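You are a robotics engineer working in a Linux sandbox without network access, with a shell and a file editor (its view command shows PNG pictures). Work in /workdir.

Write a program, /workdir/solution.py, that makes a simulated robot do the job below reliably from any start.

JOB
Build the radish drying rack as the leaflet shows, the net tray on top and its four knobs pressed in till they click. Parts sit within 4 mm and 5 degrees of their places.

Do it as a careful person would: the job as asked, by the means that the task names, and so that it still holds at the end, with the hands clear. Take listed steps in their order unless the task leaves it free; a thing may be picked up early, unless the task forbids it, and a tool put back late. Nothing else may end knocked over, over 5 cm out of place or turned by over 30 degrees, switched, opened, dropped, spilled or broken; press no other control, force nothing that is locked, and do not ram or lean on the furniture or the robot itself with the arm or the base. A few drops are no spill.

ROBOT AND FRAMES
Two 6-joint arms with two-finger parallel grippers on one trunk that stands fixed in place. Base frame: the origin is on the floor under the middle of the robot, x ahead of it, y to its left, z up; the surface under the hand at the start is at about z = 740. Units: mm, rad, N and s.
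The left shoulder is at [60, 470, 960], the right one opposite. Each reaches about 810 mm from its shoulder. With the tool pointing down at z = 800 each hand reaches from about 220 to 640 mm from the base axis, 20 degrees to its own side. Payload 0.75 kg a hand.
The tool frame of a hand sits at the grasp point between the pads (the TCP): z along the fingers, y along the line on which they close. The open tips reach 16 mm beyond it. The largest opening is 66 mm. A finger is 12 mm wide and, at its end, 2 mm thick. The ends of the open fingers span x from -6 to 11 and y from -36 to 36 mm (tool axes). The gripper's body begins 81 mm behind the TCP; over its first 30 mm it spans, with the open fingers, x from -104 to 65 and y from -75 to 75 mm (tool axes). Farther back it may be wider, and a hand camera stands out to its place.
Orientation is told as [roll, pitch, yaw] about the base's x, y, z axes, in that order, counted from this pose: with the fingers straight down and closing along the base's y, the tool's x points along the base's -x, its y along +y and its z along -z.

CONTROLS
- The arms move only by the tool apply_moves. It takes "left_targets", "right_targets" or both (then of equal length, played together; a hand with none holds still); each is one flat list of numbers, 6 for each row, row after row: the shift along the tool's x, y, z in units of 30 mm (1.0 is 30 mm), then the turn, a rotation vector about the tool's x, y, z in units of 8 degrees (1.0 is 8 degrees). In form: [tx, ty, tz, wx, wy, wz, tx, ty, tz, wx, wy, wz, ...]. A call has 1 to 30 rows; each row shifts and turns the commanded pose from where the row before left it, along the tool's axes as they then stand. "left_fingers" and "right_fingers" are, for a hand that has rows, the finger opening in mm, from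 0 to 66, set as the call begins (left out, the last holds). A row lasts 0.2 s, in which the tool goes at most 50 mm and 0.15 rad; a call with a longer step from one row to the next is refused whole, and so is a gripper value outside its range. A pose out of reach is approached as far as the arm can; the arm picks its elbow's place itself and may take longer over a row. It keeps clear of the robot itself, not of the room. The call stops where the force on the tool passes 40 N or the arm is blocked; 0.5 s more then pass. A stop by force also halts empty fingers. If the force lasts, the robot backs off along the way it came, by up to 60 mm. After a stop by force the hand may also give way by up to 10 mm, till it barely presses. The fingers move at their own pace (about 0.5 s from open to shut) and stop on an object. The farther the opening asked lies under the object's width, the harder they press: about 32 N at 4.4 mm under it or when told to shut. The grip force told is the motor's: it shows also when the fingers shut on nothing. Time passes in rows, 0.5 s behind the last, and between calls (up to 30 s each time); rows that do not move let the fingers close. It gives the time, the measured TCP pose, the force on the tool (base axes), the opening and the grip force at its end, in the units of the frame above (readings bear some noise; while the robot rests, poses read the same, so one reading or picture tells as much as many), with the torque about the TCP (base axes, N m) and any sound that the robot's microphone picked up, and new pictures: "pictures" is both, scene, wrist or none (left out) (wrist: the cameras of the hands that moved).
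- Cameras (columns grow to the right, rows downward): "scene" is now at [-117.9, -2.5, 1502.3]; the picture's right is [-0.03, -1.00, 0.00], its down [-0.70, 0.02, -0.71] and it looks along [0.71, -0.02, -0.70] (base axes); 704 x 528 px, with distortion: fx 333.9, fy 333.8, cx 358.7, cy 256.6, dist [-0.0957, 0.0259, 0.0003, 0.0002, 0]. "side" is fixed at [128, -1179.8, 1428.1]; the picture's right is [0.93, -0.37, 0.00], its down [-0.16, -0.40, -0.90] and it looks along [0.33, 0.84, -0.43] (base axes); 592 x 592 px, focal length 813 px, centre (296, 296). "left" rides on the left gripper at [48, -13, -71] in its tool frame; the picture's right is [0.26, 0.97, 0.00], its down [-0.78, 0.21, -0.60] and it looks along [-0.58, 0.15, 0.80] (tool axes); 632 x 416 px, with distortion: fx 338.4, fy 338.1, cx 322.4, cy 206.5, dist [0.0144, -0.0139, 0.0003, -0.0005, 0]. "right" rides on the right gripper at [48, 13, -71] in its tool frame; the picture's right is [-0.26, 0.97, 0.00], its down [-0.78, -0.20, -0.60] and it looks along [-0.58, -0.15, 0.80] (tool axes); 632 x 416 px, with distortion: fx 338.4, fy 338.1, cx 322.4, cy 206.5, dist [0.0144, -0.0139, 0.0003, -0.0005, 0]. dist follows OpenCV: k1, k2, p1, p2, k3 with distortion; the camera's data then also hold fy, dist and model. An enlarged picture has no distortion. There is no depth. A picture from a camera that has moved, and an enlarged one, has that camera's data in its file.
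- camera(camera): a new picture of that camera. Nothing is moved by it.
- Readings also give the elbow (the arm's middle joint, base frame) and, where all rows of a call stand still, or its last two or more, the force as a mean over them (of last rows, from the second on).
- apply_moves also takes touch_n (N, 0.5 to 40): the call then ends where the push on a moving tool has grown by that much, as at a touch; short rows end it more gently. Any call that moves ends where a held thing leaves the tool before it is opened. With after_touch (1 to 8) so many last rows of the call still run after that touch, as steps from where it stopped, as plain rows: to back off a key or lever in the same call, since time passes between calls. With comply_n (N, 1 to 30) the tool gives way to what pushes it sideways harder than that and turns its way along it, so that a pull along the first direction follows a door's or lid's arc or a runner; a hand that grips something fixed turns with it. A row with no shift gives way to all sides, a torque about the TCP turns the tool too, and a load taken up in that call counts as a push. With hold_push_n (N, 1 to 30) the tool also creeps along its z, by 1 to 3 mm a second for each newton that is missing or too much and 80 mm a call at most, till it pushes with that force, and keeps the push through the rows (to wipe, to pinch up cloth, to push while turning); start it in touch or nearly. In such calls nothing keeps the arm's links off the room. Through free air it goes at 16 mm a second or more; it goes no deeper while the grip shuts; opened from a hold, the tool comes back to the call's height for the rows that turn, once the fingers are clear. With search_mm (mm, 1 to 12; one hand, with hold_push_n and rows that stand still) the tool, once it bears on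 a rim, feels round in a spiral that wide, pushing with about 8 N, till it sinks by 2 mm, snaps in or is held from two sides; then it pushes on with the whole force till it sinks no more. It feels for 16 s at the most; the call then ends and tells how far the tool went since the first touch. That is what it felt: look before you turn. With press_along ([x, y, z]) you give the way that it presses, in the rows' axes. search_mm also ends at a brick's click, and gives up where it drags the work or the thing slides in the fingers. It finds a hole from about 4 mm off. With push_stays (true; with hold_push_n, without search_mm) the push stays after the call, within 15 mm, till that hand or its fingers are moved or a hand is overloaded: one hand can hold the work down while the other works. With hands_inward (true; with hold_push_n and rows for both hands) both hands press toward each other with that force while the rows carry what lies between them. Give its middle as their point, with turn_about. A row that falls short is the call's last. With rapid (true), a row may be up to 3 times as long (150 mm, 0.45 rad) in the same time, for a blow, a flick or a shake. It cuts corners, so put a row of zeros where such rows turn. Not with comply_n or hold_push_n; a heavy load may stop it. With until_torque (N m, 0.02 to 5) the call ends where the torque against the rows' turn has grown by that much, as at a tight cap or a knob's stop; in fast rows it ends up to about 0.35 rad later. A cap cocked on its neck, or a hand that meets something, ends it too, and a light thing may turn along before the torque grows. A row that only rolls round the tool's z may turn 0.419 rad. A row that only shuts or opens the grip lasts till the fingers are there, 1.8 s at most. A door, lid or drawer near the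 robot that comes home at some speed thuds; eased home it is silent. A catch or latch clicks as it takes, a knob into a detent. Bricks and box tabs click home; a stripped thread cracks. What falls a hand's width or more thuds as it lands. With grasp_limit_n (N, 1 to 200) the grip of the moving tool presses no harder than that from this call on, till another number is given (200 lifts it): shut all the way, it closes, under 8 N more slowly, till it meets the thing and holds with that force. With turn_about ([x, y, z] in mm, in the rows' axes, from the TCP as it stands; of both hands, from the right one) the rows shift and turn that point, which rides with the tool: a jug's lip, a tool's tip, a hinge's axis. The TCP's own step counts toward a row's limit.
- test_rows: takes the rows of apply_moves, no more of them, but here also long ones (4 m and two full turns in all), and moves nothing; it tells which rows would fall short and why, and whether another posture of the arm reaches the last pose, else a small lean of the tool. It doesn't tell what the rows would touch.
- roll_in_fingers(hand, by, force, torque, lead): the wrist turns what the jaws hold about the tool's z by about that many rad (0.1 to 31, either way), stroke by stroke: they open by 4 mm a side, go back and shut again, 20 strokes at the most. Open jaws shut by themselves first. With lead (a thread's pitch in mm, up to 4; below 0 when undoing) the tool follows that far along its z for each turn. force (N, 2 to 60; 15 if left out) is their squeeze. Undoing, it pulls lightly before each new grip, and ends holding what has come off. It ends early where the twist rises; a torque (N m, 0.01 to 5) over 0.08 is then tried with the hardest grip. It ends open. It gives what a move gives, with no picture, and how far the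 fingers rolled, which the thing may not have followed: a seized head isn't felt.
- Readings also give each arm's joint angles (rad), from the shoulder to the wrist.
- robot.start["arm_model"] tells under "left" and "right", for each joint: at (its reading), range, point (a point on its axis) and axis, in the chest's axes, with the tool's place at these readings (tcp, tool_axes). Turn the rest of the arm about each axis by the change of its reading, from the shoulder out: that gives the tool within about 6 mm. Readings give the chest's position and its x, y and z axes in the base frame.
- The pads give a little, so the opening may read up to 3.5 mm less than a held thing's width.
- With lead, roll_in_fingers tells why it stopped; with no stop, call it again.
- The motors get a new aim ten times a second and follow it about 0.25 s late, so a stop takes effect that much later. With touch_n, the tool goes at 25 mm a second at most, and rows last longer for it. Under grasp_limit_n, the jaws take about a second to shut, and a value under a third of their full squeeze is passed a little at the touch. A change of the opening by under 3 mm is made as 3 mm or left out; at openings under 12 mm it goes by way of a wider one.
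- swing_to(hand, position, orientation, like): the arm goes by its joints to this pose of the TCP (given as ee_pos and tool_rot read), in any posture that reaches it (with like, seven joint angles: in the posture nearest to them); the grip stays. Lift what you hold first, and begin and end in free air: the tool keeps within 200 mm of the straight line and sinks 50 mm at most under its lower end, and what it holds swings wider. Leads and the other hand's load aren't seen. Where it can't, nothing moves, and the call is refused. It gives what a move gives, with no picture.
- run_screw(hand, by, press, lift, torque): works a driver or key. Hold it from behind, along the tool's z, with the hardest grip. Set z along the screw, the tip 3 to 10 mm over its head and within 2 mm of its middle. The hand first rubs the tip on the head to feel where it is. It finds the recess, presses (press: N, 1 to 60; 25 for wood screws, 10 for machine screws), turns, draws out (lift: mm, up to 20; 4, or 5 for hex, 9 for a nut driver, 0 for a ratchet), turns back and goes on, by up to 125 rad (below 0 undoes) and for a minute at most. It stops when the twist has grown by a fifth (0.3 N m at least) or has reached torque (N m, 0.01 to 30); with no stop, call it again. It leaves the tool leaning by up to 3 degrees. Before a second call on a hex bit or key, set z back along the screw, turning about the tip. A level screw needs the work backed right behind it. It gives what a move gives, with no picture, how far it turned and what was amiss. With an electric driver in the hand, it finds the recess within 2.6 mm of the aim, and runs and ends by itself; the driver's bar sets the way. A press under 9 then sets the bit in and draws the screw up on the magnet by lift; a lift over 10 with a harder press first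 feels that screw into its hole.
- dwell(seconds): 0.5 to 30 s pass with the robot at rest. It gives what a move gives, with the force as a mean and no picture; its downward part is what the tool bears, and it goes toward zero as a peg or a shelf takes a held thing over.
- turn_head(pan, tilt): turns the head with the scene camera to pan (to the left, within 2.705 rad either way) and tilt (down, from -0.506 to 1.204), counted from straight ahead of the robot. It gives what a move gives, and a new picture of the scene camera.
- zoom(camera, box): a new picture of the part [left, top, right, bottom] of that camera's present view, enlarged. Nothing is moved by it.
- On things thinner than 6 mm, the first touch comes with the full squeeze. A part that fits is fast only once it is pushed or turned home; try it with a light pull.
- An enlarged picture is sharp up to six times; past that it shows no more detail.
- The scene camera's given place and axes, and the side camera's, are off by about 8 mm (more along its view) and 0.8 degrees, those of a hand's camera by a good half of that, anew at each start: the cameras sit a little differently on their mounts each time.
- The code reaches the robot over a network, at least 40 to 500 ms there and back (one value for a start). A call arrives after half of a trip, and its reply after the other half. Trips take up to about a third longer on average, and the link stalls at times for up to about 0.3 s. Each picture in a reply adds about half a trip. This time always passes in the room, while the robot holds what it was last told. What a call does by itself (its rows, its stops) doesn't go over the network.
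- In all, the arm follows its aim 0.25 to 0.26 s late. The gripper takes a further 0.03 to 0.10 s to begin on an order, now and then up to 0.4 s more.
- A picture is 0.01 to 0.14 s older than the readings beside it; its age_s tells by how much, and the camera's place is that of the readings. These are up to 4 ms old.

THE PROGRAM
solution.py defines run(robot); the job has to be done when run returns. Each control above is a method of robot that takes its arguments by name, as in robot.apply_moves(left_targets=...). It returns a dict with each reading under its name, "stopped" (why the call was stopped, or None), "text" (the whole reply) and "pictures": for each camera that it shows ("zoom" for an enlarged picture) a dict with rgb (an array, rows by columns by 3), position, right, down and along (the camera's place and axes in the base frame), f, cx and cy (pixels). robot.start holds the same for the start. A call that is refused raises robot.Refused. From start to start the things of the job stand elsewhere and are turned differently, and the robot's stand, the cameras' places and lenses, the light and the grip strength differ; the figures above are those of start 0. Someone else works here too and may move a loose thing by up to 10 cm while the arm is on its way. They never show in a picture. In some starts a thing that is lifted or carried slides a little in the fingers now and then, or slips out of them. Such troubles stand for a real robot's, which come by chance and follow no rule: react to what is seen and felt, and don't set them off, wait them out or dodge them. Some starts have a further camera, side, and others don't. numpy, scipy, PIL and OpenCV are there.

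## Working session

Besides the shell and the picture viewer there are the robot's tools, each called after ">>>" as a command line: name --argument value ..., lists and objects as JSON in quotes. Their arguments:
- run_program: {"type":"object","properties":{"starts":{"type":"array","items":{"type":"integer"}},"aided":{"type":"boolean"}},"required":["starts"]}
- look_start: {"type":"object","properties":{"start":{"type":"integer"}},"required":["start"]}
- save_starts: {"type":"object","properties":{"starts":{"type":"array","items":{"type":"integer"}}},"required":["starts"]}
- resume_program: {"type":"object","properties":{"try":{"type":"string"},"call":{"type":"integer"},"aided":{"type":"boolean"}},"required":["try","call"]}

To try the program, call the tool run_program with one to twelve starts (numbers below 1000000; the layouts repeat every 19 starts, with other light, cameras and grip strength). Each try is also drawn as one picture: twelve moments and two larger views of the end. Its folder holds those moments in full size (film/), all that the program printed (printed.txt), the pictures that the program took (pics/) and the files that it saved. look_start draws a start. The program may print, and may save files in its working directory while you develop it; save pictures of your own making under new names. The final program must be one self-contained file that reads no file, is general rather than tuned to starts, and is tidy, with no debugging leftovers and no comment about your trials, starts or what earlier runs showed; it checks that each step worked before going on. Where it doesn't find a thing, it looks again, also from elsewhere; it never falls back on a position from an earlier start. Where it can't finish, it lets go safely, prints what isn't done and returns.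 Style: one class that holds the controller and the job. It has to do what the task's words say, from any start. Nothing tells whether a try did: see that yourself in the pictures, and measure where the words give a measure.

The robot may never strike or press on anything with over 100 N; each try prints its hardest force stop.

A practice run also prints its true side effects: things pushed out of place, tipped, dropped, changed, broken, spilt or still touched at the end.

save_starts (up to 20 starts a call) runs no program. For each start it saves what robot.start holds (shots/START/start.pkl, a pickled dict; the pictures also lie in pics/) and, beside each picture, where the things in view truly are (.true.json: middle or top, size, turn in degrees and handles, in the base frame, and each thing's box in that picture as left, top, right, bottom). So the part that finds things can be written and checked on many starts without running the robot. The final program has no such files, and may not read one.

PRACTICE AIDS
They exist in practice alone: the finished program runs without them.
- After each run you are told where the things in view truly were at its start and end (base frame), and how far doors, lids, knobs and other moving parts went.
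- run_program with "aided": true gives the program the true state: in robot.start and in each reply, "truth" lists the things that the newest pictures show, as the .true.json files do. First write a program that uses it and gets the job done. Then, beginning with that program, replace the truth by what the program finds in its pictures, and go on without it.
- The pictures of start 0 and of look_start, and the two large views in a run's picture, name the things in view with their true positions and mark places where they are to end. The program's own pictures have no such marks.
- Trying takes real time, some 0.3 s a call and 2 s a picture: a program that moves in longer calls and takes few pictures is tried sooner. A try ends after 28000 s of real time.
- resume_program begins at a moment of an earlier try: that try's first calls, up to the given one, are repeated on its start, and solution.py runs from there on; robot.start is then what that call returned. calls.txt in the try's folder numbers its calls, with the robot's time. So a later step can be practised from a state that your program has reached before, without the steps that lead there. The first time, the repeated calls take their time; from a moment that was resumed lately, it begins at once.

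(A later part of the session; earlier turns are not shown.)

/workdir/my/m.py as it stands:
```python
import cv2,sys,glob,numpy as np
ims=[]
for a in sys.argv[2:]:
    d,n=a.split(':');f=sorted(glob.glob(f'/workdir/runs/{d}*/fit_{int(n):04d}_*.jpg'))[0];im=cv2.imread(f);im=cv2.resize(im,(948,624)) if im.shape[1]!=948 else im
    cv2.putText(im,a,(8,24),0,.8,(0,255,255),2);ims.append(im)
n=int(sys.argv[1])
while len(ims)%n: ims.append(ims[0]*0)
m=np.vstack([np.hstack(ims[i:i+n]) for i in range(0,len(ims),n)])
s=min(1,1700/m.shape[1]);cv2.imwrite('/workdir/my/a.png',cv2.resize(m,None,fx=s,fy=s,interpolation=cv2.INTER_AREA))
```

View /workdir/runs/070_start94/film.png

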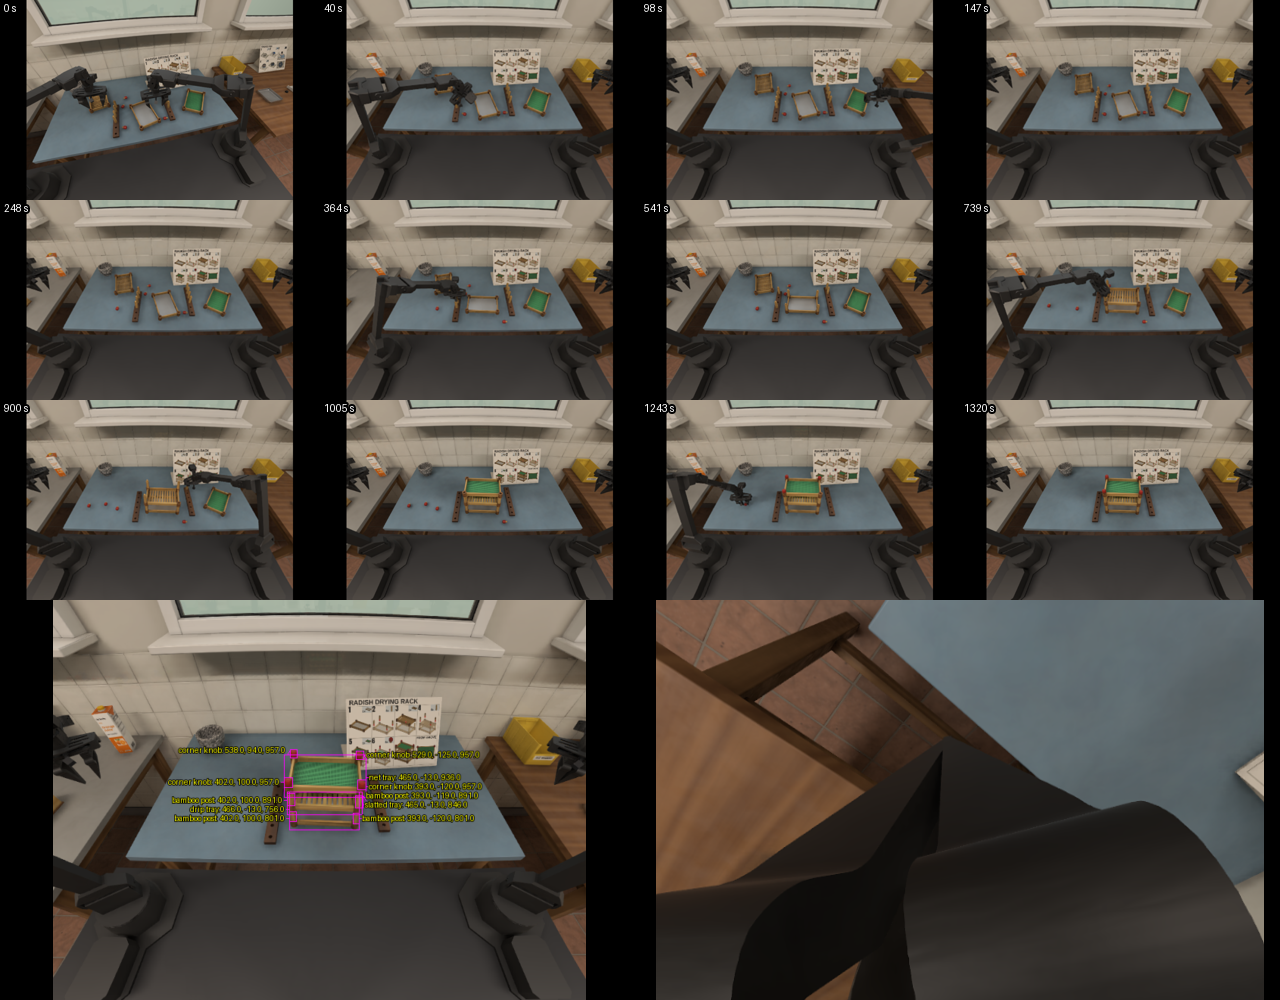

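```bash
cd /workdir; python my/m.py 3 070_start100:193 070_start100:504 070_start100:580 070_start102:277 070_start102:396 070_start94:449 070_start96:429 070_start97:603 070_start99:759; grep -h -B1 '!!!' runs/070*/dbg.txt | grep look | grep -v '!!!' | cut -c1-170; grep -E "survey|MOVE|PUT" runs/070_start100/dbg.txt | cut -c1-200 | head -20
```

```text
[193 498s]   look l drip tray rel 0.6 -0.1 0.4 moved 0.4 0.0 -0.0 a=0.01/130 all=0.01/130  hold 0.1 -0.0 -0.1 0.0 -0.1 -0.1 a=0.61/132
[504 992s]   look l post rel 0.3 0.4 -0.7 moved 0.2 0.3 0.0 a=0.37/38 all=0.83/600 
[580 1093s]   look r post rel -0.0 0.8 -0.7 moved -0.3 0.5 0.1 a=0.36/36 all=0.85/593 
[277 563s]   look l slatted tray rel 4.7 1.8 0.5 moved 5.2 0.8 -0.0 a=0.31/652 all=0.31/652 
[396 742s]   look l post rel -0.1 -0.3 -0.5 moved 0.0 -0.3 0.1 a=0.26/34 all=0.83/592 
[449 757s]   look l post rel 0.5 -0.9 -0.6 moved 0.1 -0.3 -0.0 a=0.22/36 all=0.82/586 
[429 804s]   look l post rel 0.1 0.1 -0.3 moved -0.1 0.4 -0.1 a=0.32/31 all=0.84/563 
[486 913s]   look r post rel -0.2 -0.4 -0.6 moved -0.1 -0.1 0.0 a=0.34/41 all=0.82/582 
[408 740s]   look l post rel 0.2 0.5 -0.5 moved 0.3 0.3 0.0 a=0.20/35 all=0.77/552 
[759 1259s]   look l knob rel -0.6 -0.9 -0.5 moved -0.5 -0.6 -0.5 a=0.59/66 all=0.49/266 
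[10 16s] survey {} net tray 469,-403,0; slatted tray 527,468,0; drip tray 555,55,0; board 431,259,0; board 458,-160,-0; knob 287,-79,12; knob 372,-19,12; knob 324,147,12; knob 360,77,12 built 1
[48 146s] survey {} net tray 469,-403,0; slatted tray 527,468,0; drip tray 555,55,0; board 431,259,0; board 458,-160,-0; knob 287,-80,12; knob 372,-19,12; knob 360,77,12; knob 324,147,12 built 1
[48 146s] MOVE knob 371.8 -18.9 751.6 -> 330.0 -260.0 751.6 right cost 0.9 tilt-in-hand 90
[77 215s] MOVE knob 359.8 77.1 751.6 -> 310.0 40.0 751.6 left cost 1.1 tilt-in-hand 90
[107 298s] MOVE knob 324.0 146.7 751.6 -> 310.0 180.0 751.6 left cost 1.0 tilt-in-hand 90
[152 432s] survey {} net tray 469,-403,0; slatted tray 527,468,0; drip tray 442,25,0; board 431,259,-0; board 458,-160,-0; knob 329,-268,12; knob 287,-79,12; knob 311,37,12; knob 317,180,12 built 1
[152 432s] MOVE knob 310.7 37.3 751.6 -> 450.0 340.0 751.6 left cost 1.4 tilt-in-hand 90
[180 479s] MOVE post 407.5 262.1 756.0 -> 509.7 135.6 772.0 left cost 1.1 tilt-in-hand 10
[199 507s] survey {} net tray 469,-403,0; slatted tray 527,468,0; drip tray 494,-0,0; board 431,258,-0; board 458,-160,-0; knob 287,-79,12; knob 329,-268,12; knob 451,340,12; knob 317,180,12 built 1
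[199 507s] PUT BACK post
[255 652s] survey {} net tray 469,-403,0; slatted tray 527,468,0; drip tray 440,26,0; board 432,258,0; board 458,-160,0; knob 329,-268,12; knob 287,-79,12; knob 451,340,12; knob 317,180,12 built 1
[255 652s] MOVE post 312.5 272.7 756.0 -> 508.4 136.3 772.0 left cost 1.1 tilt-in-hand 18
[289 709s] MOVE post 454.7 256.6 756.0 -> 371.6 136.9 772.0 left cost 1.0 tilt-in-hand 10
[321 746s] MOVE post 434.0 -159.4 756.0 -> 507.4 -81.9 772.0 right cost 0.9 tilt-in-hand 18
[357 796s] MOVE post 481.9 -160.6 756.0 -> 371.2 -84.3 772.0 right cost 0.8 tilt-in-hand 18
[396 842s] survey {} net tray 469,-403,0; slatted tray 527,468,0; drip tray 441,27,0; board 432,258,-0; board 458,-161,0; knob 287,-79,12; knob 329,-268,12; knob 451,340,12; knob 317,180,12 built 5
[396 842s] MOVE slatted tray 527.2 468.3 740.0 -> 440.8 26.7 830.0 left cost 0.9 tilt-in-hand 0
[437 902s] survey {} net tray 469,-403,0; drip tray 441,27,0; board 432,258,-0; board 458,-161,0; knob 287,-80,12; knob 329,-268,12; knob 451,340,12; knob 317,180,12 built 6
[437 902s] MOVE post 503.8 248.8 756.0 -> 508.3 137.0 862.0 left cost 0.8 tilt-in-hand 18
[470 950s] MOVE post 550.8 243.5 756.0 -> 371.2 137.1 862.0 left cost 0.8 tilt-in-hand 18Traceback (most recent call last):
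  File "/workdir/my/m.py", line 4, in <module>
    d,n=a.split(':');f=sorted(glob.glob(f'/workdir/runs/{d}*/fit_{int(n):04d}_*.jpg'))[0];im=cv2.imread(f);im=cv2.resize(im,(948,624)) if im.shape[1]!=948 else im
                       ~~~~~~~~~~~~~~~~~~~~~~~~~~~~~~~~~~~~~~~~~~~~~~~~~~~~~~~~~~~~~~~^^^
IndexError: list index out of range
```

View /workdir/my/a.png

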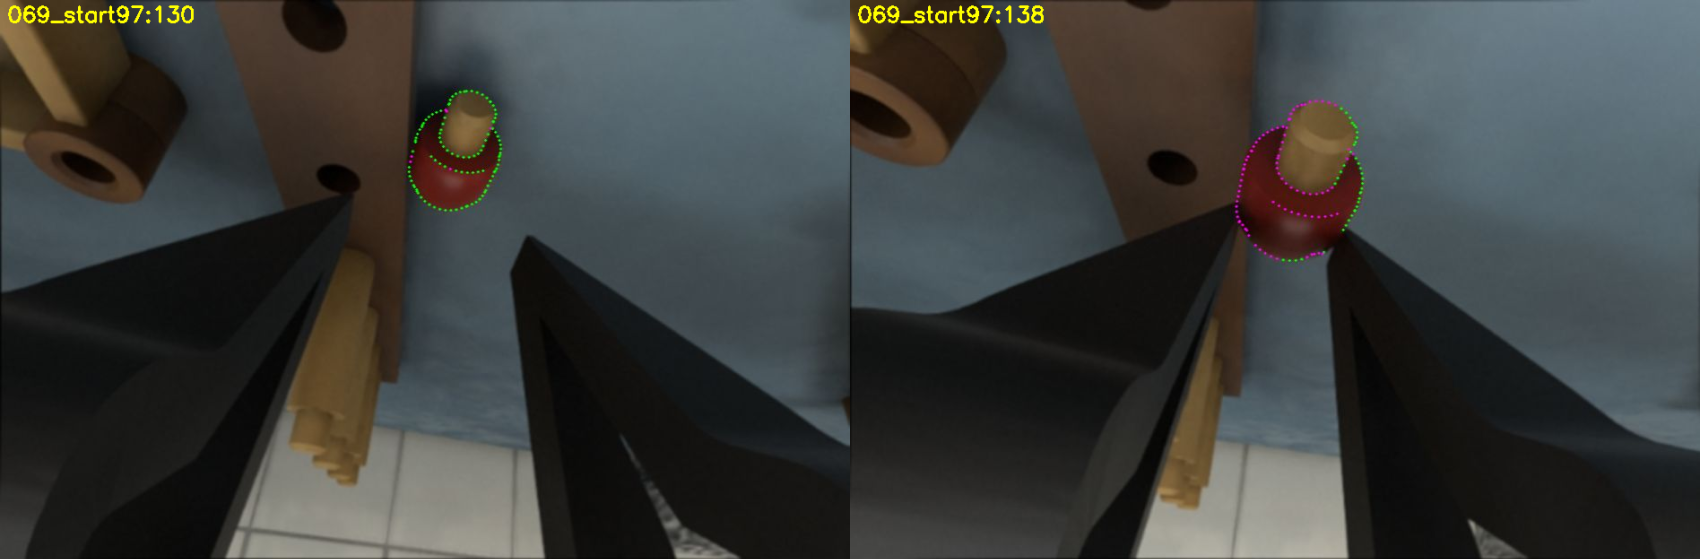

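```bash
cd /workdir; ls; wc -l src/*.py; ls runs | tail -12
```

```text
all.txt
build.py
dev
my
pics
runs
shots
solution.py
src
src0
src1
src2
src3
src4
start0
    19 src/0_head.py
   105 src/a_geometry.py
   125 src/b_shapes.py
   243 src/c_vision.py
   134 src/d_parts.py
   212 src/dd_search.py
   174 src/e_arms.py
    80 src/f_room.py
   184 src/g_plans.py
   778 src/h_job.py
  2054 total
069_start91
069_start94
069_start95
069_start96
069_start97
069_start98
070_start100
070_start102
070_start94
070_start96
070_start97
070_start99
```

```bash
cd /workdir; cat src/h_job.py
```

```text
# ---------------------------------------------------------------- the job

STEPS = [("drip tray", "drip tray"), ("lower posts", "post"), ("slatted tray", "slatted tray"),
         ("upper posts", "post"), ("net tray", "net tray"), ("knobs", "knob")]  # name, kind of part
PATIENCE = 8  # troubles without a part being added
WORKTOP = [(x, y, TABLE_Z) for x in (190, 800) for y in (-760, 760)] + [(600, 0, 1000)]
SITES = [pose((x, y, TABLE_Z), about_z(turn)) for x in range(440, 561, 20) for y in range(-260, 261, 15)
         for turn in np.radians(np.arange(0, 180, 15))]
LOOKOUTS = [(520, 330, -1.4), (330, 200, -0.3), (330, 420, 0.3), (560, 260, -0.7)]  # x, y, heading on the left side
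TRAY_LOOKOUTS = [(20, 190, 0, 0, 0), (-110, 150, 0, 28, 0), (-20, 170, 0, 15, 80), (0, 190, 0, 30, 160),
                 (-20, 170, 0, 15, -80), (-40, 170, 1.3, 25, 0), (-40, 170, -1.3, 25, 0)]  # ahead, up, turn, tilt, roll
RESISTANCE = 6.5  # N; a larger upward force tells that the hand or its load rests on something
TOUCH = 3.6  # N; on the way down, so much more than the load's weight tells that it has met something
CAUTION = np.array([0.08, 0.08, 0.02])
LEAD = 0.4  # a hand that meets resistance strays outward, so it aims this much short
PLAYS = {"post": 1.3, "knob": 2.0} | dict.fromkeys(TRAYS, 1.5)  # mm and degrees; further out of line, a part jams
UPRIGHT = 1.05  # degrees; a post that is let go leaning more may jump out of its socket
FRESH_HOLD = spread(2, 2)  # how well it is known where a part lies in the fingers that have just shut on it
KNOB_PROUD = 2.3  # a knob that has not clicked stands this much above its seat


class RackBuilder:
    """Drives both arms and builds the rack. A step that goes wrong raises RuntimeError."""

    def __init__(self, robot):
        self.robot = robot
        self.arms = [make_arm("left"), make_arm("right")]
        self.head, self.head_picture = frame(np.eye(4)), None
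        self.lens = frame(np.eye(4), self.head)
        self.things, self.fence, self.table = [], np.zeros((0, 3)), None
        self.awkward, self.missed, self.clicked, self.snapped = [], [], set(), False
        self.site, self.surveyed, self.calibrated = None, False, False
        self.step, self.setbacks = 0, 0
        self.read(robot.start)
        for arm in self.arms:
            arm.aim = arm.q.copy()

    # ------------------------------------------------------------ moving

    def read(self, reply):
        heard = str(reply.get("heard", ""))
        self.snapped |= "snap" in heard
        self.surveyed &= "thud" not in heard
        for arm in self.arms:
            turn = Rotation.from_euler("xyz", reply[f"{arm.name}_tool_rot"]).as_matrix() @ TOOL_DOWN
            arm.q = backward(pose(reply[f"{arm.name}_ee_pos"] - arm.shoulder, turn))
            arm.width = reply[f"{arm.name}_gripper_width"]
            arm.force = np.array(reply.get(f"{arm.name}_mean force", reply[f"{arm.name}_ft_force"]))
            arm.hand.T = hand_pose(arm, arm.q)
            for side, finger in zip((-1, 1), arm.fingers):
                finger.T = pose((0, side * arm.width / 2, 0))

    def send(self, arm, aims, opening=None, **options):
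        """Takes the commanded pose through these joint aims."""
        aims = [q for a, b in zip([arm.aim] + aims, aims) for q in joint_line(a, b, 48, eased=False)]
        if opening is not None:
            options[f"{arm.name}_fingers"] = opening
        for first in range(0, len(aims), 30):
            batch = aims[first:first + 30]
            options[f"{arm.name}_targets"] = rows_between([arm.aim] + batch).ravel().tolist()
            reply = self.robot.apply_moves(**options)
            self.read(reply)
            halted = reply["stopped"] or "out of reach" in reply["text"]
            arm.aim = arm.q.copy() if halted else batch[-1]
            if halted:
                arm.way, arm.sag = np.zeros(6), np.zeros(6)
            if arm.held and arm.width < WIDTHS[arm.held.kind] / 2:
                self.things.remove(arm.held)
                lost, arm.held = arm.held, None
                raise RuntimeError(f"the {lost.kind} slipped out of the {arm.name} hand")
            if halted:
                raise RuntimeError(f"the {arm.name} arm stopped: {reply['stopped'] or 'out of reach'}")
        return reply

    def drive(self, arm, path, **options):
        """Moves the joints along a path through free air, each aimed ahead by its friction."""
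        q, aims = arm.q, []
        for goal in path:
            arm.way = np.where(np.abs(goal - q) > 1e-4, np.sign(goal - q), arm.way)
            q = goal
            aims.append(aim_for(arm, q))
        self.send(arm, aims, **options)
        arm.sag += 0.5 * (q - arm.q)

    def slide(self, arm, point, goal, step=5.0, height_weight=1.0, caution=0.004):
        """Takes a point of the hand straight to goal. The command only shifts, as small turns get lost."""
        start, first = carry(arm.hand.T, point), arm.q
        q, aims = arm.q, [arm.aim]
        count = int(np.linalg.norm(goal - start) / step) + 1
        for place in np.linspace(start, goal, count + 1)[1:]:
            aim = backward(shifted(forward(aims[-1]), shift_for(arm, q, arm.way, point, place, height_weight, caution)))
            if aim is None:
                raise RuntimeError(f"the {arm.name} arm cannot reach")
            aim = aims[-1] + wrap(aim - aims[-1])
            moved, arm.way = give_way(arm.way, aim - aims[-1], friction(arm, q))
            q = q + moved
            aims.append(aim)
        self.send(arm, aims[1:])
        unforeseen = (np.abs(q - first) < 1e-4) & (np.abs(arm.q - first) > 0.002)
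        arm.way = np.where(unforeseen, np.sign(arm.q - first), arm.way)

    def settle(self, arm, point, goal, height=1.5, tries=5):
        """Brings a point of the hand onto goal, in height to within height; gives how far it stays above."""
        for _ in range(tries):
            miss = goal - carry(arm.hand.T, point)
            if np.hypot(*miss[:2]) < 0.7 and abs(miss[2]) < height or miss[2] < 0 and arm.force[2] > RESISTANCE:
                break
            self.slide(arm, point, goal, 12, 0.7 / height)
        return (carry(arm.hand.T, point) - goal)[2]

    def lift(self, arm, point, by):
        """Raises a point of the hand straight up, the first part of the way with care."""
        start = carry(arm.hand.T, point)
        for height in (5, 11, by, by):
            if carry(arm.hand.T, point)[2] < start[2] + height - 3:
                self.slide(arm, point, start + height * UP, 4)

    def square_up(self, arm, T, tolerance):
        """Turns the hand to T, first a little aside so that the last turn is large enough to be followed."""
        for _ in range(4):
            miss = rotation_vector(T[:3, :3] @ arm.hand.T[:3, :3].T)
            if np.linalg.norm(miss / np.radians(tolerance)) < 1:
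                break
            goal = self.reach(arm, T)
            arm.sag += arm.aim - aim_for(arm, arm.q)
            self.drive(arm, [goal + (0, -0.004, 0, 0, 0.03, 0), goal])

    def reach(self, arm, T):
        q = joints_for(arm, T)
        if q is None:
            raise RuntimeError(f"the {arm.name} arm cannot reach")
        return q

    def points(self, *left_out):
        return obstacles([thing for thing in self.things if thing not in left_out], self.fence)

    def travel(self, arm, T, **options):
        """Takes the hand to T, clear of everything."""
        arm.slack = np.eye(4)
        path = route(arm, self.reach(arm, T), self.points(arm.held))
        if path is None:
            raise RuntimeError(f"there is no free way for the {arm.name} arm")
        self.drive(arm, path, **options)

    def visit(self, arm, T):
        """Takes the empty hand to a lookout; tells whether there was room for it."""
        q = joints_for(arm, T, 0.05)
        if q is None or clearance(arm, q, self.points(), 66) < SAFE_GAP + 5:
            return False
        self.travel(arm, T, opening=66)
        return True

    def set_fingers(self, arm, opening):
        self.send(arm, [arm.aim] * 2, opening=opening, **({} if opening else {"grasp_limit_n": 200}))

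    def park(self, *arms):
        """Takes the arms out of each other's way and out of the head's view."""
        for arm in arms:
            T = pose((330, 640 * arm.side, 1060), leaning(0.56 * arm.side, 0))
            if arm.held:
                T = hand_pose(arm, raised(arm, np.r_[0.56 * arm.side, arm.q[1:]], 1060, 0))
            if np.linalg.norm(place_of(arm.hand) - T[:3, 3]) < 40:
                continue
            if route(arm, self.reach(arm, T), self.points(arm.held)) is None:
                self.drive(arm, joint_line(arm.q, raised(arm, arm.q, place_of(arm.hand)[2] + 70, 0), 15))
            self.travel(arm, T)

    def make_way(self, arm):
        self.park(*(other for other in self.arms if other is not arm))

    # ------------------------------------------------------------ seeing

    def hand_view(self, arm):
        return make_view(self.send(arm, [arm.aim], pictures="wrist")["pictures"][arm.name], arm.camera)

    def head_view(self, points, lens):
        """A sharp view of the region round the points, put together from enlarged pictures."""
        picture = self.head_picture
        local = carry(inverse(self.head.T), points)
        pixels = picture["f"] * local[:, :2] / local[:, 2:] + (picture["cx"], picture["cy"])
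        (left, top), (right, bottom) = np.clip([pixels.min(0) - 6, pixels.max(0) + 6], 0, picture["rgb"].shape[1::-1])
        cuts = np.linspace(left, right, int(0.7 * (right - left) / (bottom - top)) + 2)
        boxes = [(max(left, a - 4), top, min(right, b + 4), bottom) for a, b in zip(cuts, cuts[1:])]
        tiles = [self.robot.zoom(camera="scene", box=[int(v) for v in box])["pictures"]["zoom"] for box in boxes]
        return make_view(stitch(tiles), lens)

    def turn_head(self, pan):
        self.head_picture = self.robot.turn_head(pan=pan, tilt=0.85)["pictures"]["scene"]
        self.head.T = camera_pose(self.head_picture)

    def calibrate_head(self):
        """Finds how the scene camera sits on its mount from the trays, which lie flat and are of known size."""
        self.turn_head(0.0)
        self.lens.T = np.eye(4)
        view, trays = balance(self.head_view(WORKTOP, self.lens)), []
        table = table_cells(view)[1]
        for kind in TRAYS[::-1]:
            tray = part(kind, seek_tray(view, trays, table, kind, 0))
            if agreement(fit([view], [tray], [(tray, spread(6, (1, 1, 3)))])[0])[0] > 0.55:
                trays.append(part(kind, pose((*tray.T[:2, 3], TABLE_Z), about_z(bearing(tray.T[:, 0])))))
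        for _ in range(2):
            fit([view], trays, [(self.lens, spread(8, 0.8))] + [(t, leeway(t, 15, 3)) for t in trays], search=False)

    def missing(self, kind):
        return COUNTS[kind] - len(of_kind(self.things, kind))

    def gather(self, view, hands):
        """Adds the posts and knobs that lie about in a view, as far as any are missing."""
        for kind in ("knob", "post"):
            for _ in range(self.missing(kind)):
                self.things += find_stray(view, self.things + hands, self.table, kind)

    def survey(self):
        """Finds all parts anew, and what else stands on the table."""
        self.park(*self.arms)
        held = [arm.held for arm in self.arms if arm.held]
        boards = [board.T for board in of_kind(self.things, "board")]
        for pan in (0.0, 0.15, -0.15):
            self.turn_head(pan)
            view = balance(self.head_view(WORKTOP, self.lens))
            bare, table = table_cells(view)
            things = find_kit(view, table, [kind for kind in TRAYS if not of_kind(held, kind)], boards)
            lacking = [kind for kind in TRAYS + ["board"] if len(of_kind(things + held, kind)) < COUNTS[kind]]
            if not lacking:
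                break
        else:
            raise RuntimeError(f"the {lacking[0]} is not to be seen")
        foreign = clutter(view, things, bare)
        self.things, self.table, self.fence = things + held, table & ~foreign, fence_round(foreign)
        self.gather(view, [])
        if not held:
            self.search_closely()
        self.awkward = [thing for thing in of_kind(self.things, "post", "knob") if thing.parent is None]
        self.surveyed = True

    def search_closely(self):
        """Looks with the hand cameras, from several sides, for posts and knobs that the head cannot see."""
        for arm, (x, y, heading) in itertools.product(self.arms, LOOKOUTS):
            if self.calibrated and (self.missing("post") > 0 or self.missing("knob") > 0):
                self.make_way(arm)
                if self.visit(arm, pose((x, y * arm.side, 1050), leaning(heading * arm.side, 0))):
                    view = self.hand_view(arm)
                    fit([view], self.things + arm.fingers, [(arm.hand, spread(3, 0.6))], wanted=self.things)
                    self.gather(balance(view), arm.fingers)

    def calibrate_camera(self, arm, views):
        """Finds where the camera sits on the hand from the open fingers, which are all that these views share."""
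        view = SimpleNamespace(**vars(views[0]) | {"rgb": np.median([view.rgb for view in views], axis=0)})
        before, results = arm.camera.T, []
        for depth in range(-12, 13, 3):
            arm.camera.T = twist(np.array(MOUNTS[arm.name])) @ pose(depth * UP)
            for doubt in (spread((3, 3, 2), 0.4), spread(1, 0.3)):
                groups, _ = fit([view], arm.fingers, [(arm.camera, doubt)])
            results.append((agreement(groups)[0], arm.camera.T))
        arm.camera.T = max(results, key=lambda result: result[0])[1]
        arm.sightings = [(q, T @ before @ inverse(arm.camera.T), doubt) for q, T, doubt in arm.sightings]

    def calibrate_arm(self, arm, tray):
        """Finds the arm's errors from pictures of a tray."""
        arm.sightings, arm.errors, views = [], np.zeros(18), []
        heading = bearing(place_of(tray) - arm.shoulder)
        near = max(0.0, np.linalg.norm((place_of(tray) - arm.shoulder)[:2]) - 500)
        for ahead, height, turn, tilt, roll in TRAY_LOOKOUTS:
            place = place_of(tray) + about_z(heading) @ (ahead - near, 0, height)
            if not self.visit(arm, pose(place, leaning(heading + turn, tilt, roll))):
                continue
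            views.append(self.hand_view(arm))
            self.calibrate_camera(arm, views)
            doubt = spread(*((14, 3.5), (8, 2.5), (5, 1.5))[min(len(arm.sightings), 2)])
            groups, left = fit(views[-1:], self.things + arm.fingers, [(arm.hand, doubt)], wanted=self.things)
            share, count = agreement(groups)
            if share > 0.7 and count > 60:
                arm.sightings.append((arm.q, arm.hand.T, left[0] + spread(0.5, 0.12)))
            if arm.sightings:
                learn_errors(arm)
            arm.hand.T = hand_pose(arm, arm.q)

    def calibrate(self):
        """Calibrates the head, then each arm over its nearest tray; again if that was moved meanwhile."""
< truncated lines 280-496 >
...       raise RuntimeError(f"the {thing.kind} does not go into its place")
        self.release(arm, seat, goal)
        self.look(arm, thing, 4.0)
        off, lean = inverse(goal) @ thing.T, {"post": 4, "knob": 8}.get(thing.kind, 2)
        if seat and (np.linalg.norm(off[:3, 3]) > 3 or angle_between(off[:3, 2], UP) > lean):
            attach(thing, None)
        elif seat and seat.kind in TRAYS:
            self.setbacks = 0

    def move(self, plan, seat, goal):
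        if plan.cost == np.inf:
            raise RuntimeError("a part cannot be brought to its place")
        arm, thing = plan.arm, plan.thing
        self.make_way(arm)
        if not arm.held:
            self.missed.append(place_of(thing))
            if not self.seize(arm, thing, plan.hold):
                return
            self.missed.pop()
            self.lift(arm, carry(thing.T, foot(thing)), HOVER)
            if self.check_hold(arm, self.hand_view(arm)) < 0.15:
                arm.fumbled = True
                raise RuntimeError(f"the {thing.kind} lies askew in the {arm.name} hand")
        self.leave(arm, seat, goal)

    def press(self, knob):
        """Presses a knob down with the shut fingers, ever harder, till it clicks."""
        points, options = self.points(knob), []
        for arm, tilt in itertools.product(self.arms, range(0, 57, 8)):
            arm.slack = np.eye(4)
            top = carry(world(knob), KNOB_HEAD * UP)
            poses = [pose(top) @ spin @ pose(turn=leaning(0, tilt)) @ pose(-FINGERTIP) for spin in SPINS]
            cost, T = best_station(arm, poses, points, None, 0.7 * self.setbacks)
            options.append((cost + tilt / 25 + np.linalg.norm(place_of(arm.hand) - top) / 2000, arm, T))
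        _, arm, T = min(options, key=lambda option: option[0])
        if T is None:
            raise RuntimeError("a knob cannot be reached from above")
        self.make_way(arm)
        self.travel(arm, shifted(T, HOVER * UP), opening=30)
        self.look(arm, knob, 2.0)
        self.set_fingers(arm, 0)
        top = carry(world(knob), KNOB_HEAD * UP)
        self.slide(arm, FINGERTIP, top + 5 * UP, 4)
        self.settle(arm, FINGERTIP, top + 2 * UP, 1.0)
        aims, motion, trim = [arm.aim], jacobian(arm.q), np.zeros(3)
        for push in np.arange(4, 52, 3.5):
            aims.append(aims[0] - push * motion[2] / STIFFNESS[1] + np.linalg.inv(motion)[:, :3] @ trim)
            self.send(arm, aims[-1:])
            trim += 0.7 * (top - carry(arm.hand.T, FINGERTIP)) * (1, 1, 0)
            if self.snapped or arm.force[2] > 35.5:
                break
        self.send(arm, aims[::-1])
        self.lift(arm, FINGERTIP, HOVER)
        if not self.snapped:
            raise RuntimeError("a knob does not click")
        self.snapped, self.setbacks = False, 0

    # ------------------------------------------------------------ building

    def loose(self, kind):
        """The parts of a kind that are not in the rack: one that is in a hand, or else all."""
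        held = of_kind([arm.held for arm in self.arms if arm.held], kind)
        return held or [thing for thing in of_kind(self.things, kind) if lineage(thing)[-1].kind != TRAYS[0]]

    def choose_site(self, base, knob_cost):
        """A pose for the rack that both arms reach well, if possible where its base stands now."""
        knobs, trays = self.loose("knob"), of_kind(self.things, *TRAYS)
        around = np.r_[self.fence, skins(of_kind(self.things, "board", *TRAYS[1:]))]
        around = around[np.unique(np.round(around[:, :2] / 6), axis=0, return_index=True)[1]]
        options = [(0.0, base.T)] + [(1.5, T) for T in SITES]
        options = [(cost + site_cost(self.arms, T, around), T) for cost, T in options]
        ways = {tray.kind: takings(self.arms, tray, self.points(tray, *knobs)) for tray in trays}
        points, best = self.points(*knobs, *trays), (np.inf, None)
        for cost, T in sorted(options, key=lambda option: option[0]):
            if cost >= best[0]:
                break
            track = sweep(base.T, T, 20)
            cost += sum(knob_cost for knob in knobs if in_the_way(track, skins([knob]), 12))
            if cost >= best[0] or in_the_way(track, around, 8):
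                continue
            for more in building_costs(self.arms, T, {k: ways[k] for k in TRAYS[T is base.T:]}, points):
                cost += max(0, more - 3)
                if cost >= best[0]:
                    break
            else:
                best = (cost, T)
        if best[1] is None:
            raise RuntimeError("there is no room for the rack")
        return best[1]

    def free_spots(self, thing, later):
        """Spots on the table for a thing: in reach, in view and clear of the present and the later things."""
        others, eye = [other for other in self.things + later if other is not thing], place_of(self.lens)
        spots = PLAN[::5, ::5][~grown(~self.table, 50)[::5, ::5]]
        room = KDTree(obstacles(others, self.fence)[:, :2]).query(spots)[0]
        spots = np.c_[spots, np.full(len(spots), TABLE_Z)]
        seen = cast(others, eye, unit(spots + 10 * UP - eye))[3] < 0
        reach = np.min([np.linalg.norm((spots - arm.shoulder)[:, :2], axis=1) for arm in self.arms], axis=0)
        order = np.abs(reach - 400) / 100 + 100 / (room + 1) + np.linalg.norm(spots - place_of(thing), axis=1) / 400
        spots = [spots[k] for k in np.argsort(order) if room[k] > 45 and seen[k] and reach[k] < 620]
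        while spots:
            yield spots[0]
            spots = [spot for spot in spots if np.linalg.norm(spot - spots[0]) > 90]

    def lay_aside(self, thing, goals, later, cost):
        """Lays a post or knob where it can be taken to a goal at less than this cost, among the later things."""
        now, then = self.points(thing), obstacles([other for other in later if other is not thing], self.fence)
        ways = takings(self.arms, thing, now, makeshift=True)
        for T in (T for spot in self.free_spots(thing, later) for T in resting_poses(thing.kind, spot)):
            plan = best_move(ways, T, now)
            onward = takings(self.arms, part(thing.kind, T), then) if plan.cost < np.inf else []
            if any(best_move(onward, goal, then).cost < cost for goal in goals):
                self.move(plan, None, T)
                return True
        return False

    def put_back(self, arm):
        """Leaves a hand's load out of the way: a post in a board, a tray where it was, or else on a free spot."""
        thing, points = arm.held, self.points(arm.held)
        spots, posts = list(self.free_spots(thing, [])), skins(of_kind(self.things, "post"))
        poses = [T for spot in spots for T in resting_poses(thing.kind, spot)]
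        poses += [set_down(thing.kind, pose(spot) @ spin @ pose(turn=world(thing)[:3, :3]))
                  for spot in spots for spin in SPINS[::3]]
        if thing.kind in TRAYS:
            poses = [T for T in [thing.origin] + poses if gap_around(T, points) > 3]
        options = [(None, T) for T in poses]
        if thing.kind == "post" and self.setbacks <= PATIENCE:
            options[:0] = [(board, pose(hole)) for board in of_kind(self.things, "board") for hole in HOLES
                           if np.linalg.norm(posts - carry(world(board), hole), axis=1).min() > 20]
        for seat, goal in options:
            if best_leaving(arm, thing.kind, thing.T, world(frame(goal, seat)), points)[0] < np.inf:
                return self.leave(arm, seat, goal)
        raise RuntimeError(f"there is no place to put the {thing.kind} down")

    def clear_site(self):
        """Lays aside one knob or stray post that the rack would cover, hide or put out of reach; tells if it did."""
        base, eye = of_kind(self.things, TRAYS[0])[0], place_of(self.lens)
        track = [part(TRAYS[0], T) for T in sweep(base.T, self.site, 40)[1:-1]]
        for thing in list(self.awkward):
            built = rack(self.site, len(TRAYS) - (thing.kind == "post"))
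            later = built + track + of_kind(self.things, "board", "knob")
            goals = [world(built[-1]) @ pose(corner) for corner in CORNERS]
            points = obstacles([other for other in later if other is not thing], self.fence)
            hidden = cast(built, eye, unit(place_of(thing) - eye)[None])[3][0] >= 0
            ways = [] if hidden else takings(self.arms, thing, points)
            if any(best_move(ways, goal, points).cost < FAIR_COST + 1 for goal in goals):
                self.awkward.remove(thing)
            elif self.lay_aside(thing, goals, later, FAIR_COST):
                return True
        return False

    def set_base(self, base):
        """Slides the drip tray to where the rack can be built; at full reach it is too heavy to lift."""
        self.site = self.choose_site(base, np.inf)
        if self.site is base.T:
            return
        points = self.points(base)
        plan = best_slide(takings(self.arms, base, points), self.site, points)
        if plan.cost == np.inf:
            raise RuntimeError("the drip tray cannot be brought to its place")
        arm, self.surveyed = plan.arm, False
        self.make_way(arm)
        self.seize(arm, base, plan.hold)
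        try:
            track = [T @ inverse(base.T) for T in sweep(world(base), self.site, 7)]
            self.drive(arm, [self.reach(arm, shifted(T, 3 * UP)) for T in track])
            self.settle(arm, TCP, track[-1][:3, 3], 1.5, 2)
        finally:
            self.release(arm, None, pose((*place_of(base)[:2], TABLE_Z), about_z(bearing(world(base)[:, 0]))))

    def delay(self, thing, shoulder):
        """Orders posts or knobs: stray ones first, then those that bar the way, then the nearest; missed ones last."""
        place = place_of(thing)
        barring = any(np.linalg.norm(place_of(other) - place) < 130 for other in self.awkward)
        misses = sum(np.linalg.norm(other - place) < 15 for other in self.missed)
        return np.linalg.norm(place - shoulder) + 1000 * (thing.parent is not None) - 150 * barring + 800 * misses

    def fill_corner(self, tray, corners):
        """Puts a post or knob into one of these corners of a tray, or lays one ready for that."""
        kind, options = fastener(tray), []
        for corner in corners:
            goal = pose(corner + KNOB_PROUD * (kind == "knob") * UP)
            shoulder = self.arms[not any(corner is left for left in ordered_corners(tray)[:2])].shoulder
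            for thing in sorted(self.loose(kind), key=lambda t: self.delay(t, shoulder)):
                plan = self.plan(thing, world(tray) @ goal)
                if plan.cost < FAIR_COST:
                    return self.move(plan, tray, goal)
                options.append((plan, goal))
        if not options:
            raise RuntimeError(f"a {kind} is not to be found")
        plan, goal = min(options, key=lambda option: option[0].cost)
        for thing in self.loose(kind) if plan.cost > FAIR_COST + 3 else []:
            if self.lay_aside(thing, [world(tray) @ pose(c) for c in corners], self.things, min(plan.cost - 2, 2 * FAIR_COST)):
                return
        self.move(plan, tray, goal)

    def stack(self, below):
        """Sets the next tray on the four posts."""
        tray = self.loose(TRAYS[TRAYS.index(below.kind) + 1])[0]
        self.move(self.plan(tray, world(below) @ pose(TIER * UP)), below, pose(TIER * UP))
        self.surveyed &= tray.parent is None

    def fasten(self, tray, seats):
        """Presses the next knob that stands in the top tray; tells whether one was waiting."""
        self.clicked &= {k for k, knob in enumerate(seats) if knob}
        for k, knob in enumerate(seats):
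            if knob and k not in self.clicked:
                self.press(knob)
                self.clicked.add(k)
                self.surveyed &= len(self.clicked) < len(seats)
                return True
        return False

    def advance(self):
        """Does the next thing that the leaflet asks for; tells whether anything was left to do."""
        if not self.calibrated:
            self.calibrate()
        if not self.surveyed:
            self.survey()
        base = of_kind(self.things, TRAYS[0])[0]
        built, top = family(self.things, base), top_tray(self.things, base)
        tier, corners = TRAYS.index(top.kind), ordered_corners(top)
        seats = [standing_in(built, top, corner) for corner in corners]
        empty = [corner for corner, thing in zip(corners, seats) if not thing]
        if len(built) == 1 and (self.site is None or not same_stand(self.site, world(base))):
            self.site = self.choose_site(base, 0.3)
        settled = len(built) > 1 or same_stand(self.site, world(base))
        self.site = world(base) if settled else self.site
        self.step = min(1 + 2 * tier + (not empty), len(STEPS) - 1) if settled else 0
        due = STEPS[self.step][1]
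        for arm in self.arms:
            if arm.held:
                if arm.held.kind != due or not empty and due == "knob" or arm.fumbled or self.setbacks > 2:
                    self.put_back(arm)
                    return True
                break
        else:
            if self.fasten(top, seats) if due == "knob" else self.clear_site():
                return True
        if not settled:
            self.set_base(base)
        elif empty:
            self.fill_corner(top, empty)
            self.surveyed &= len(empty) > 1 or due == "knob"
        elif due in TRAYS:
            self.stack(top)
        else:
            return False
        return True

    def get_clear(self):
        """Opens the empty hands and takes the arms away."""
        for arm in self.arms:
            if not arm.held and arm.width < 27:
                self.set_fingers(arm, 40)
        self.park(*self.arms)

    def work(self):
        """Builds the rack; after each trouble it looks at everything again."""
        trouble = "it takes too many steps"
        for _ in range(70):
            try:
                if self.setbacks and not self.surveyed:
                    self.get_clear()
                if not self.advance():
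                    print("The rack is built and its four knobs have clicked.")
                    return
            except (RuntimeError, self.robot.Refused) as error:
                self.surveyed, self.setbacks = False, self.setbacks + 1
                if self.setbacks > PATIENCE:
                    trouble = error
                    break
        for arm in self.arms * 2:
            with contextlib.suppress(RuntimeError, self.robot.Refused):
                if arm.held:
                    self.put_back(arm)
        with contextlib.suppress(RuntimeError, self.robot.Refused):
            self.get_clear()
        print(f"Not done: {', '.join(name for name, _ in STEPS[self.step:])} ({trouble}).")


def run(robot):
    RackBuilder(robot).work()
```

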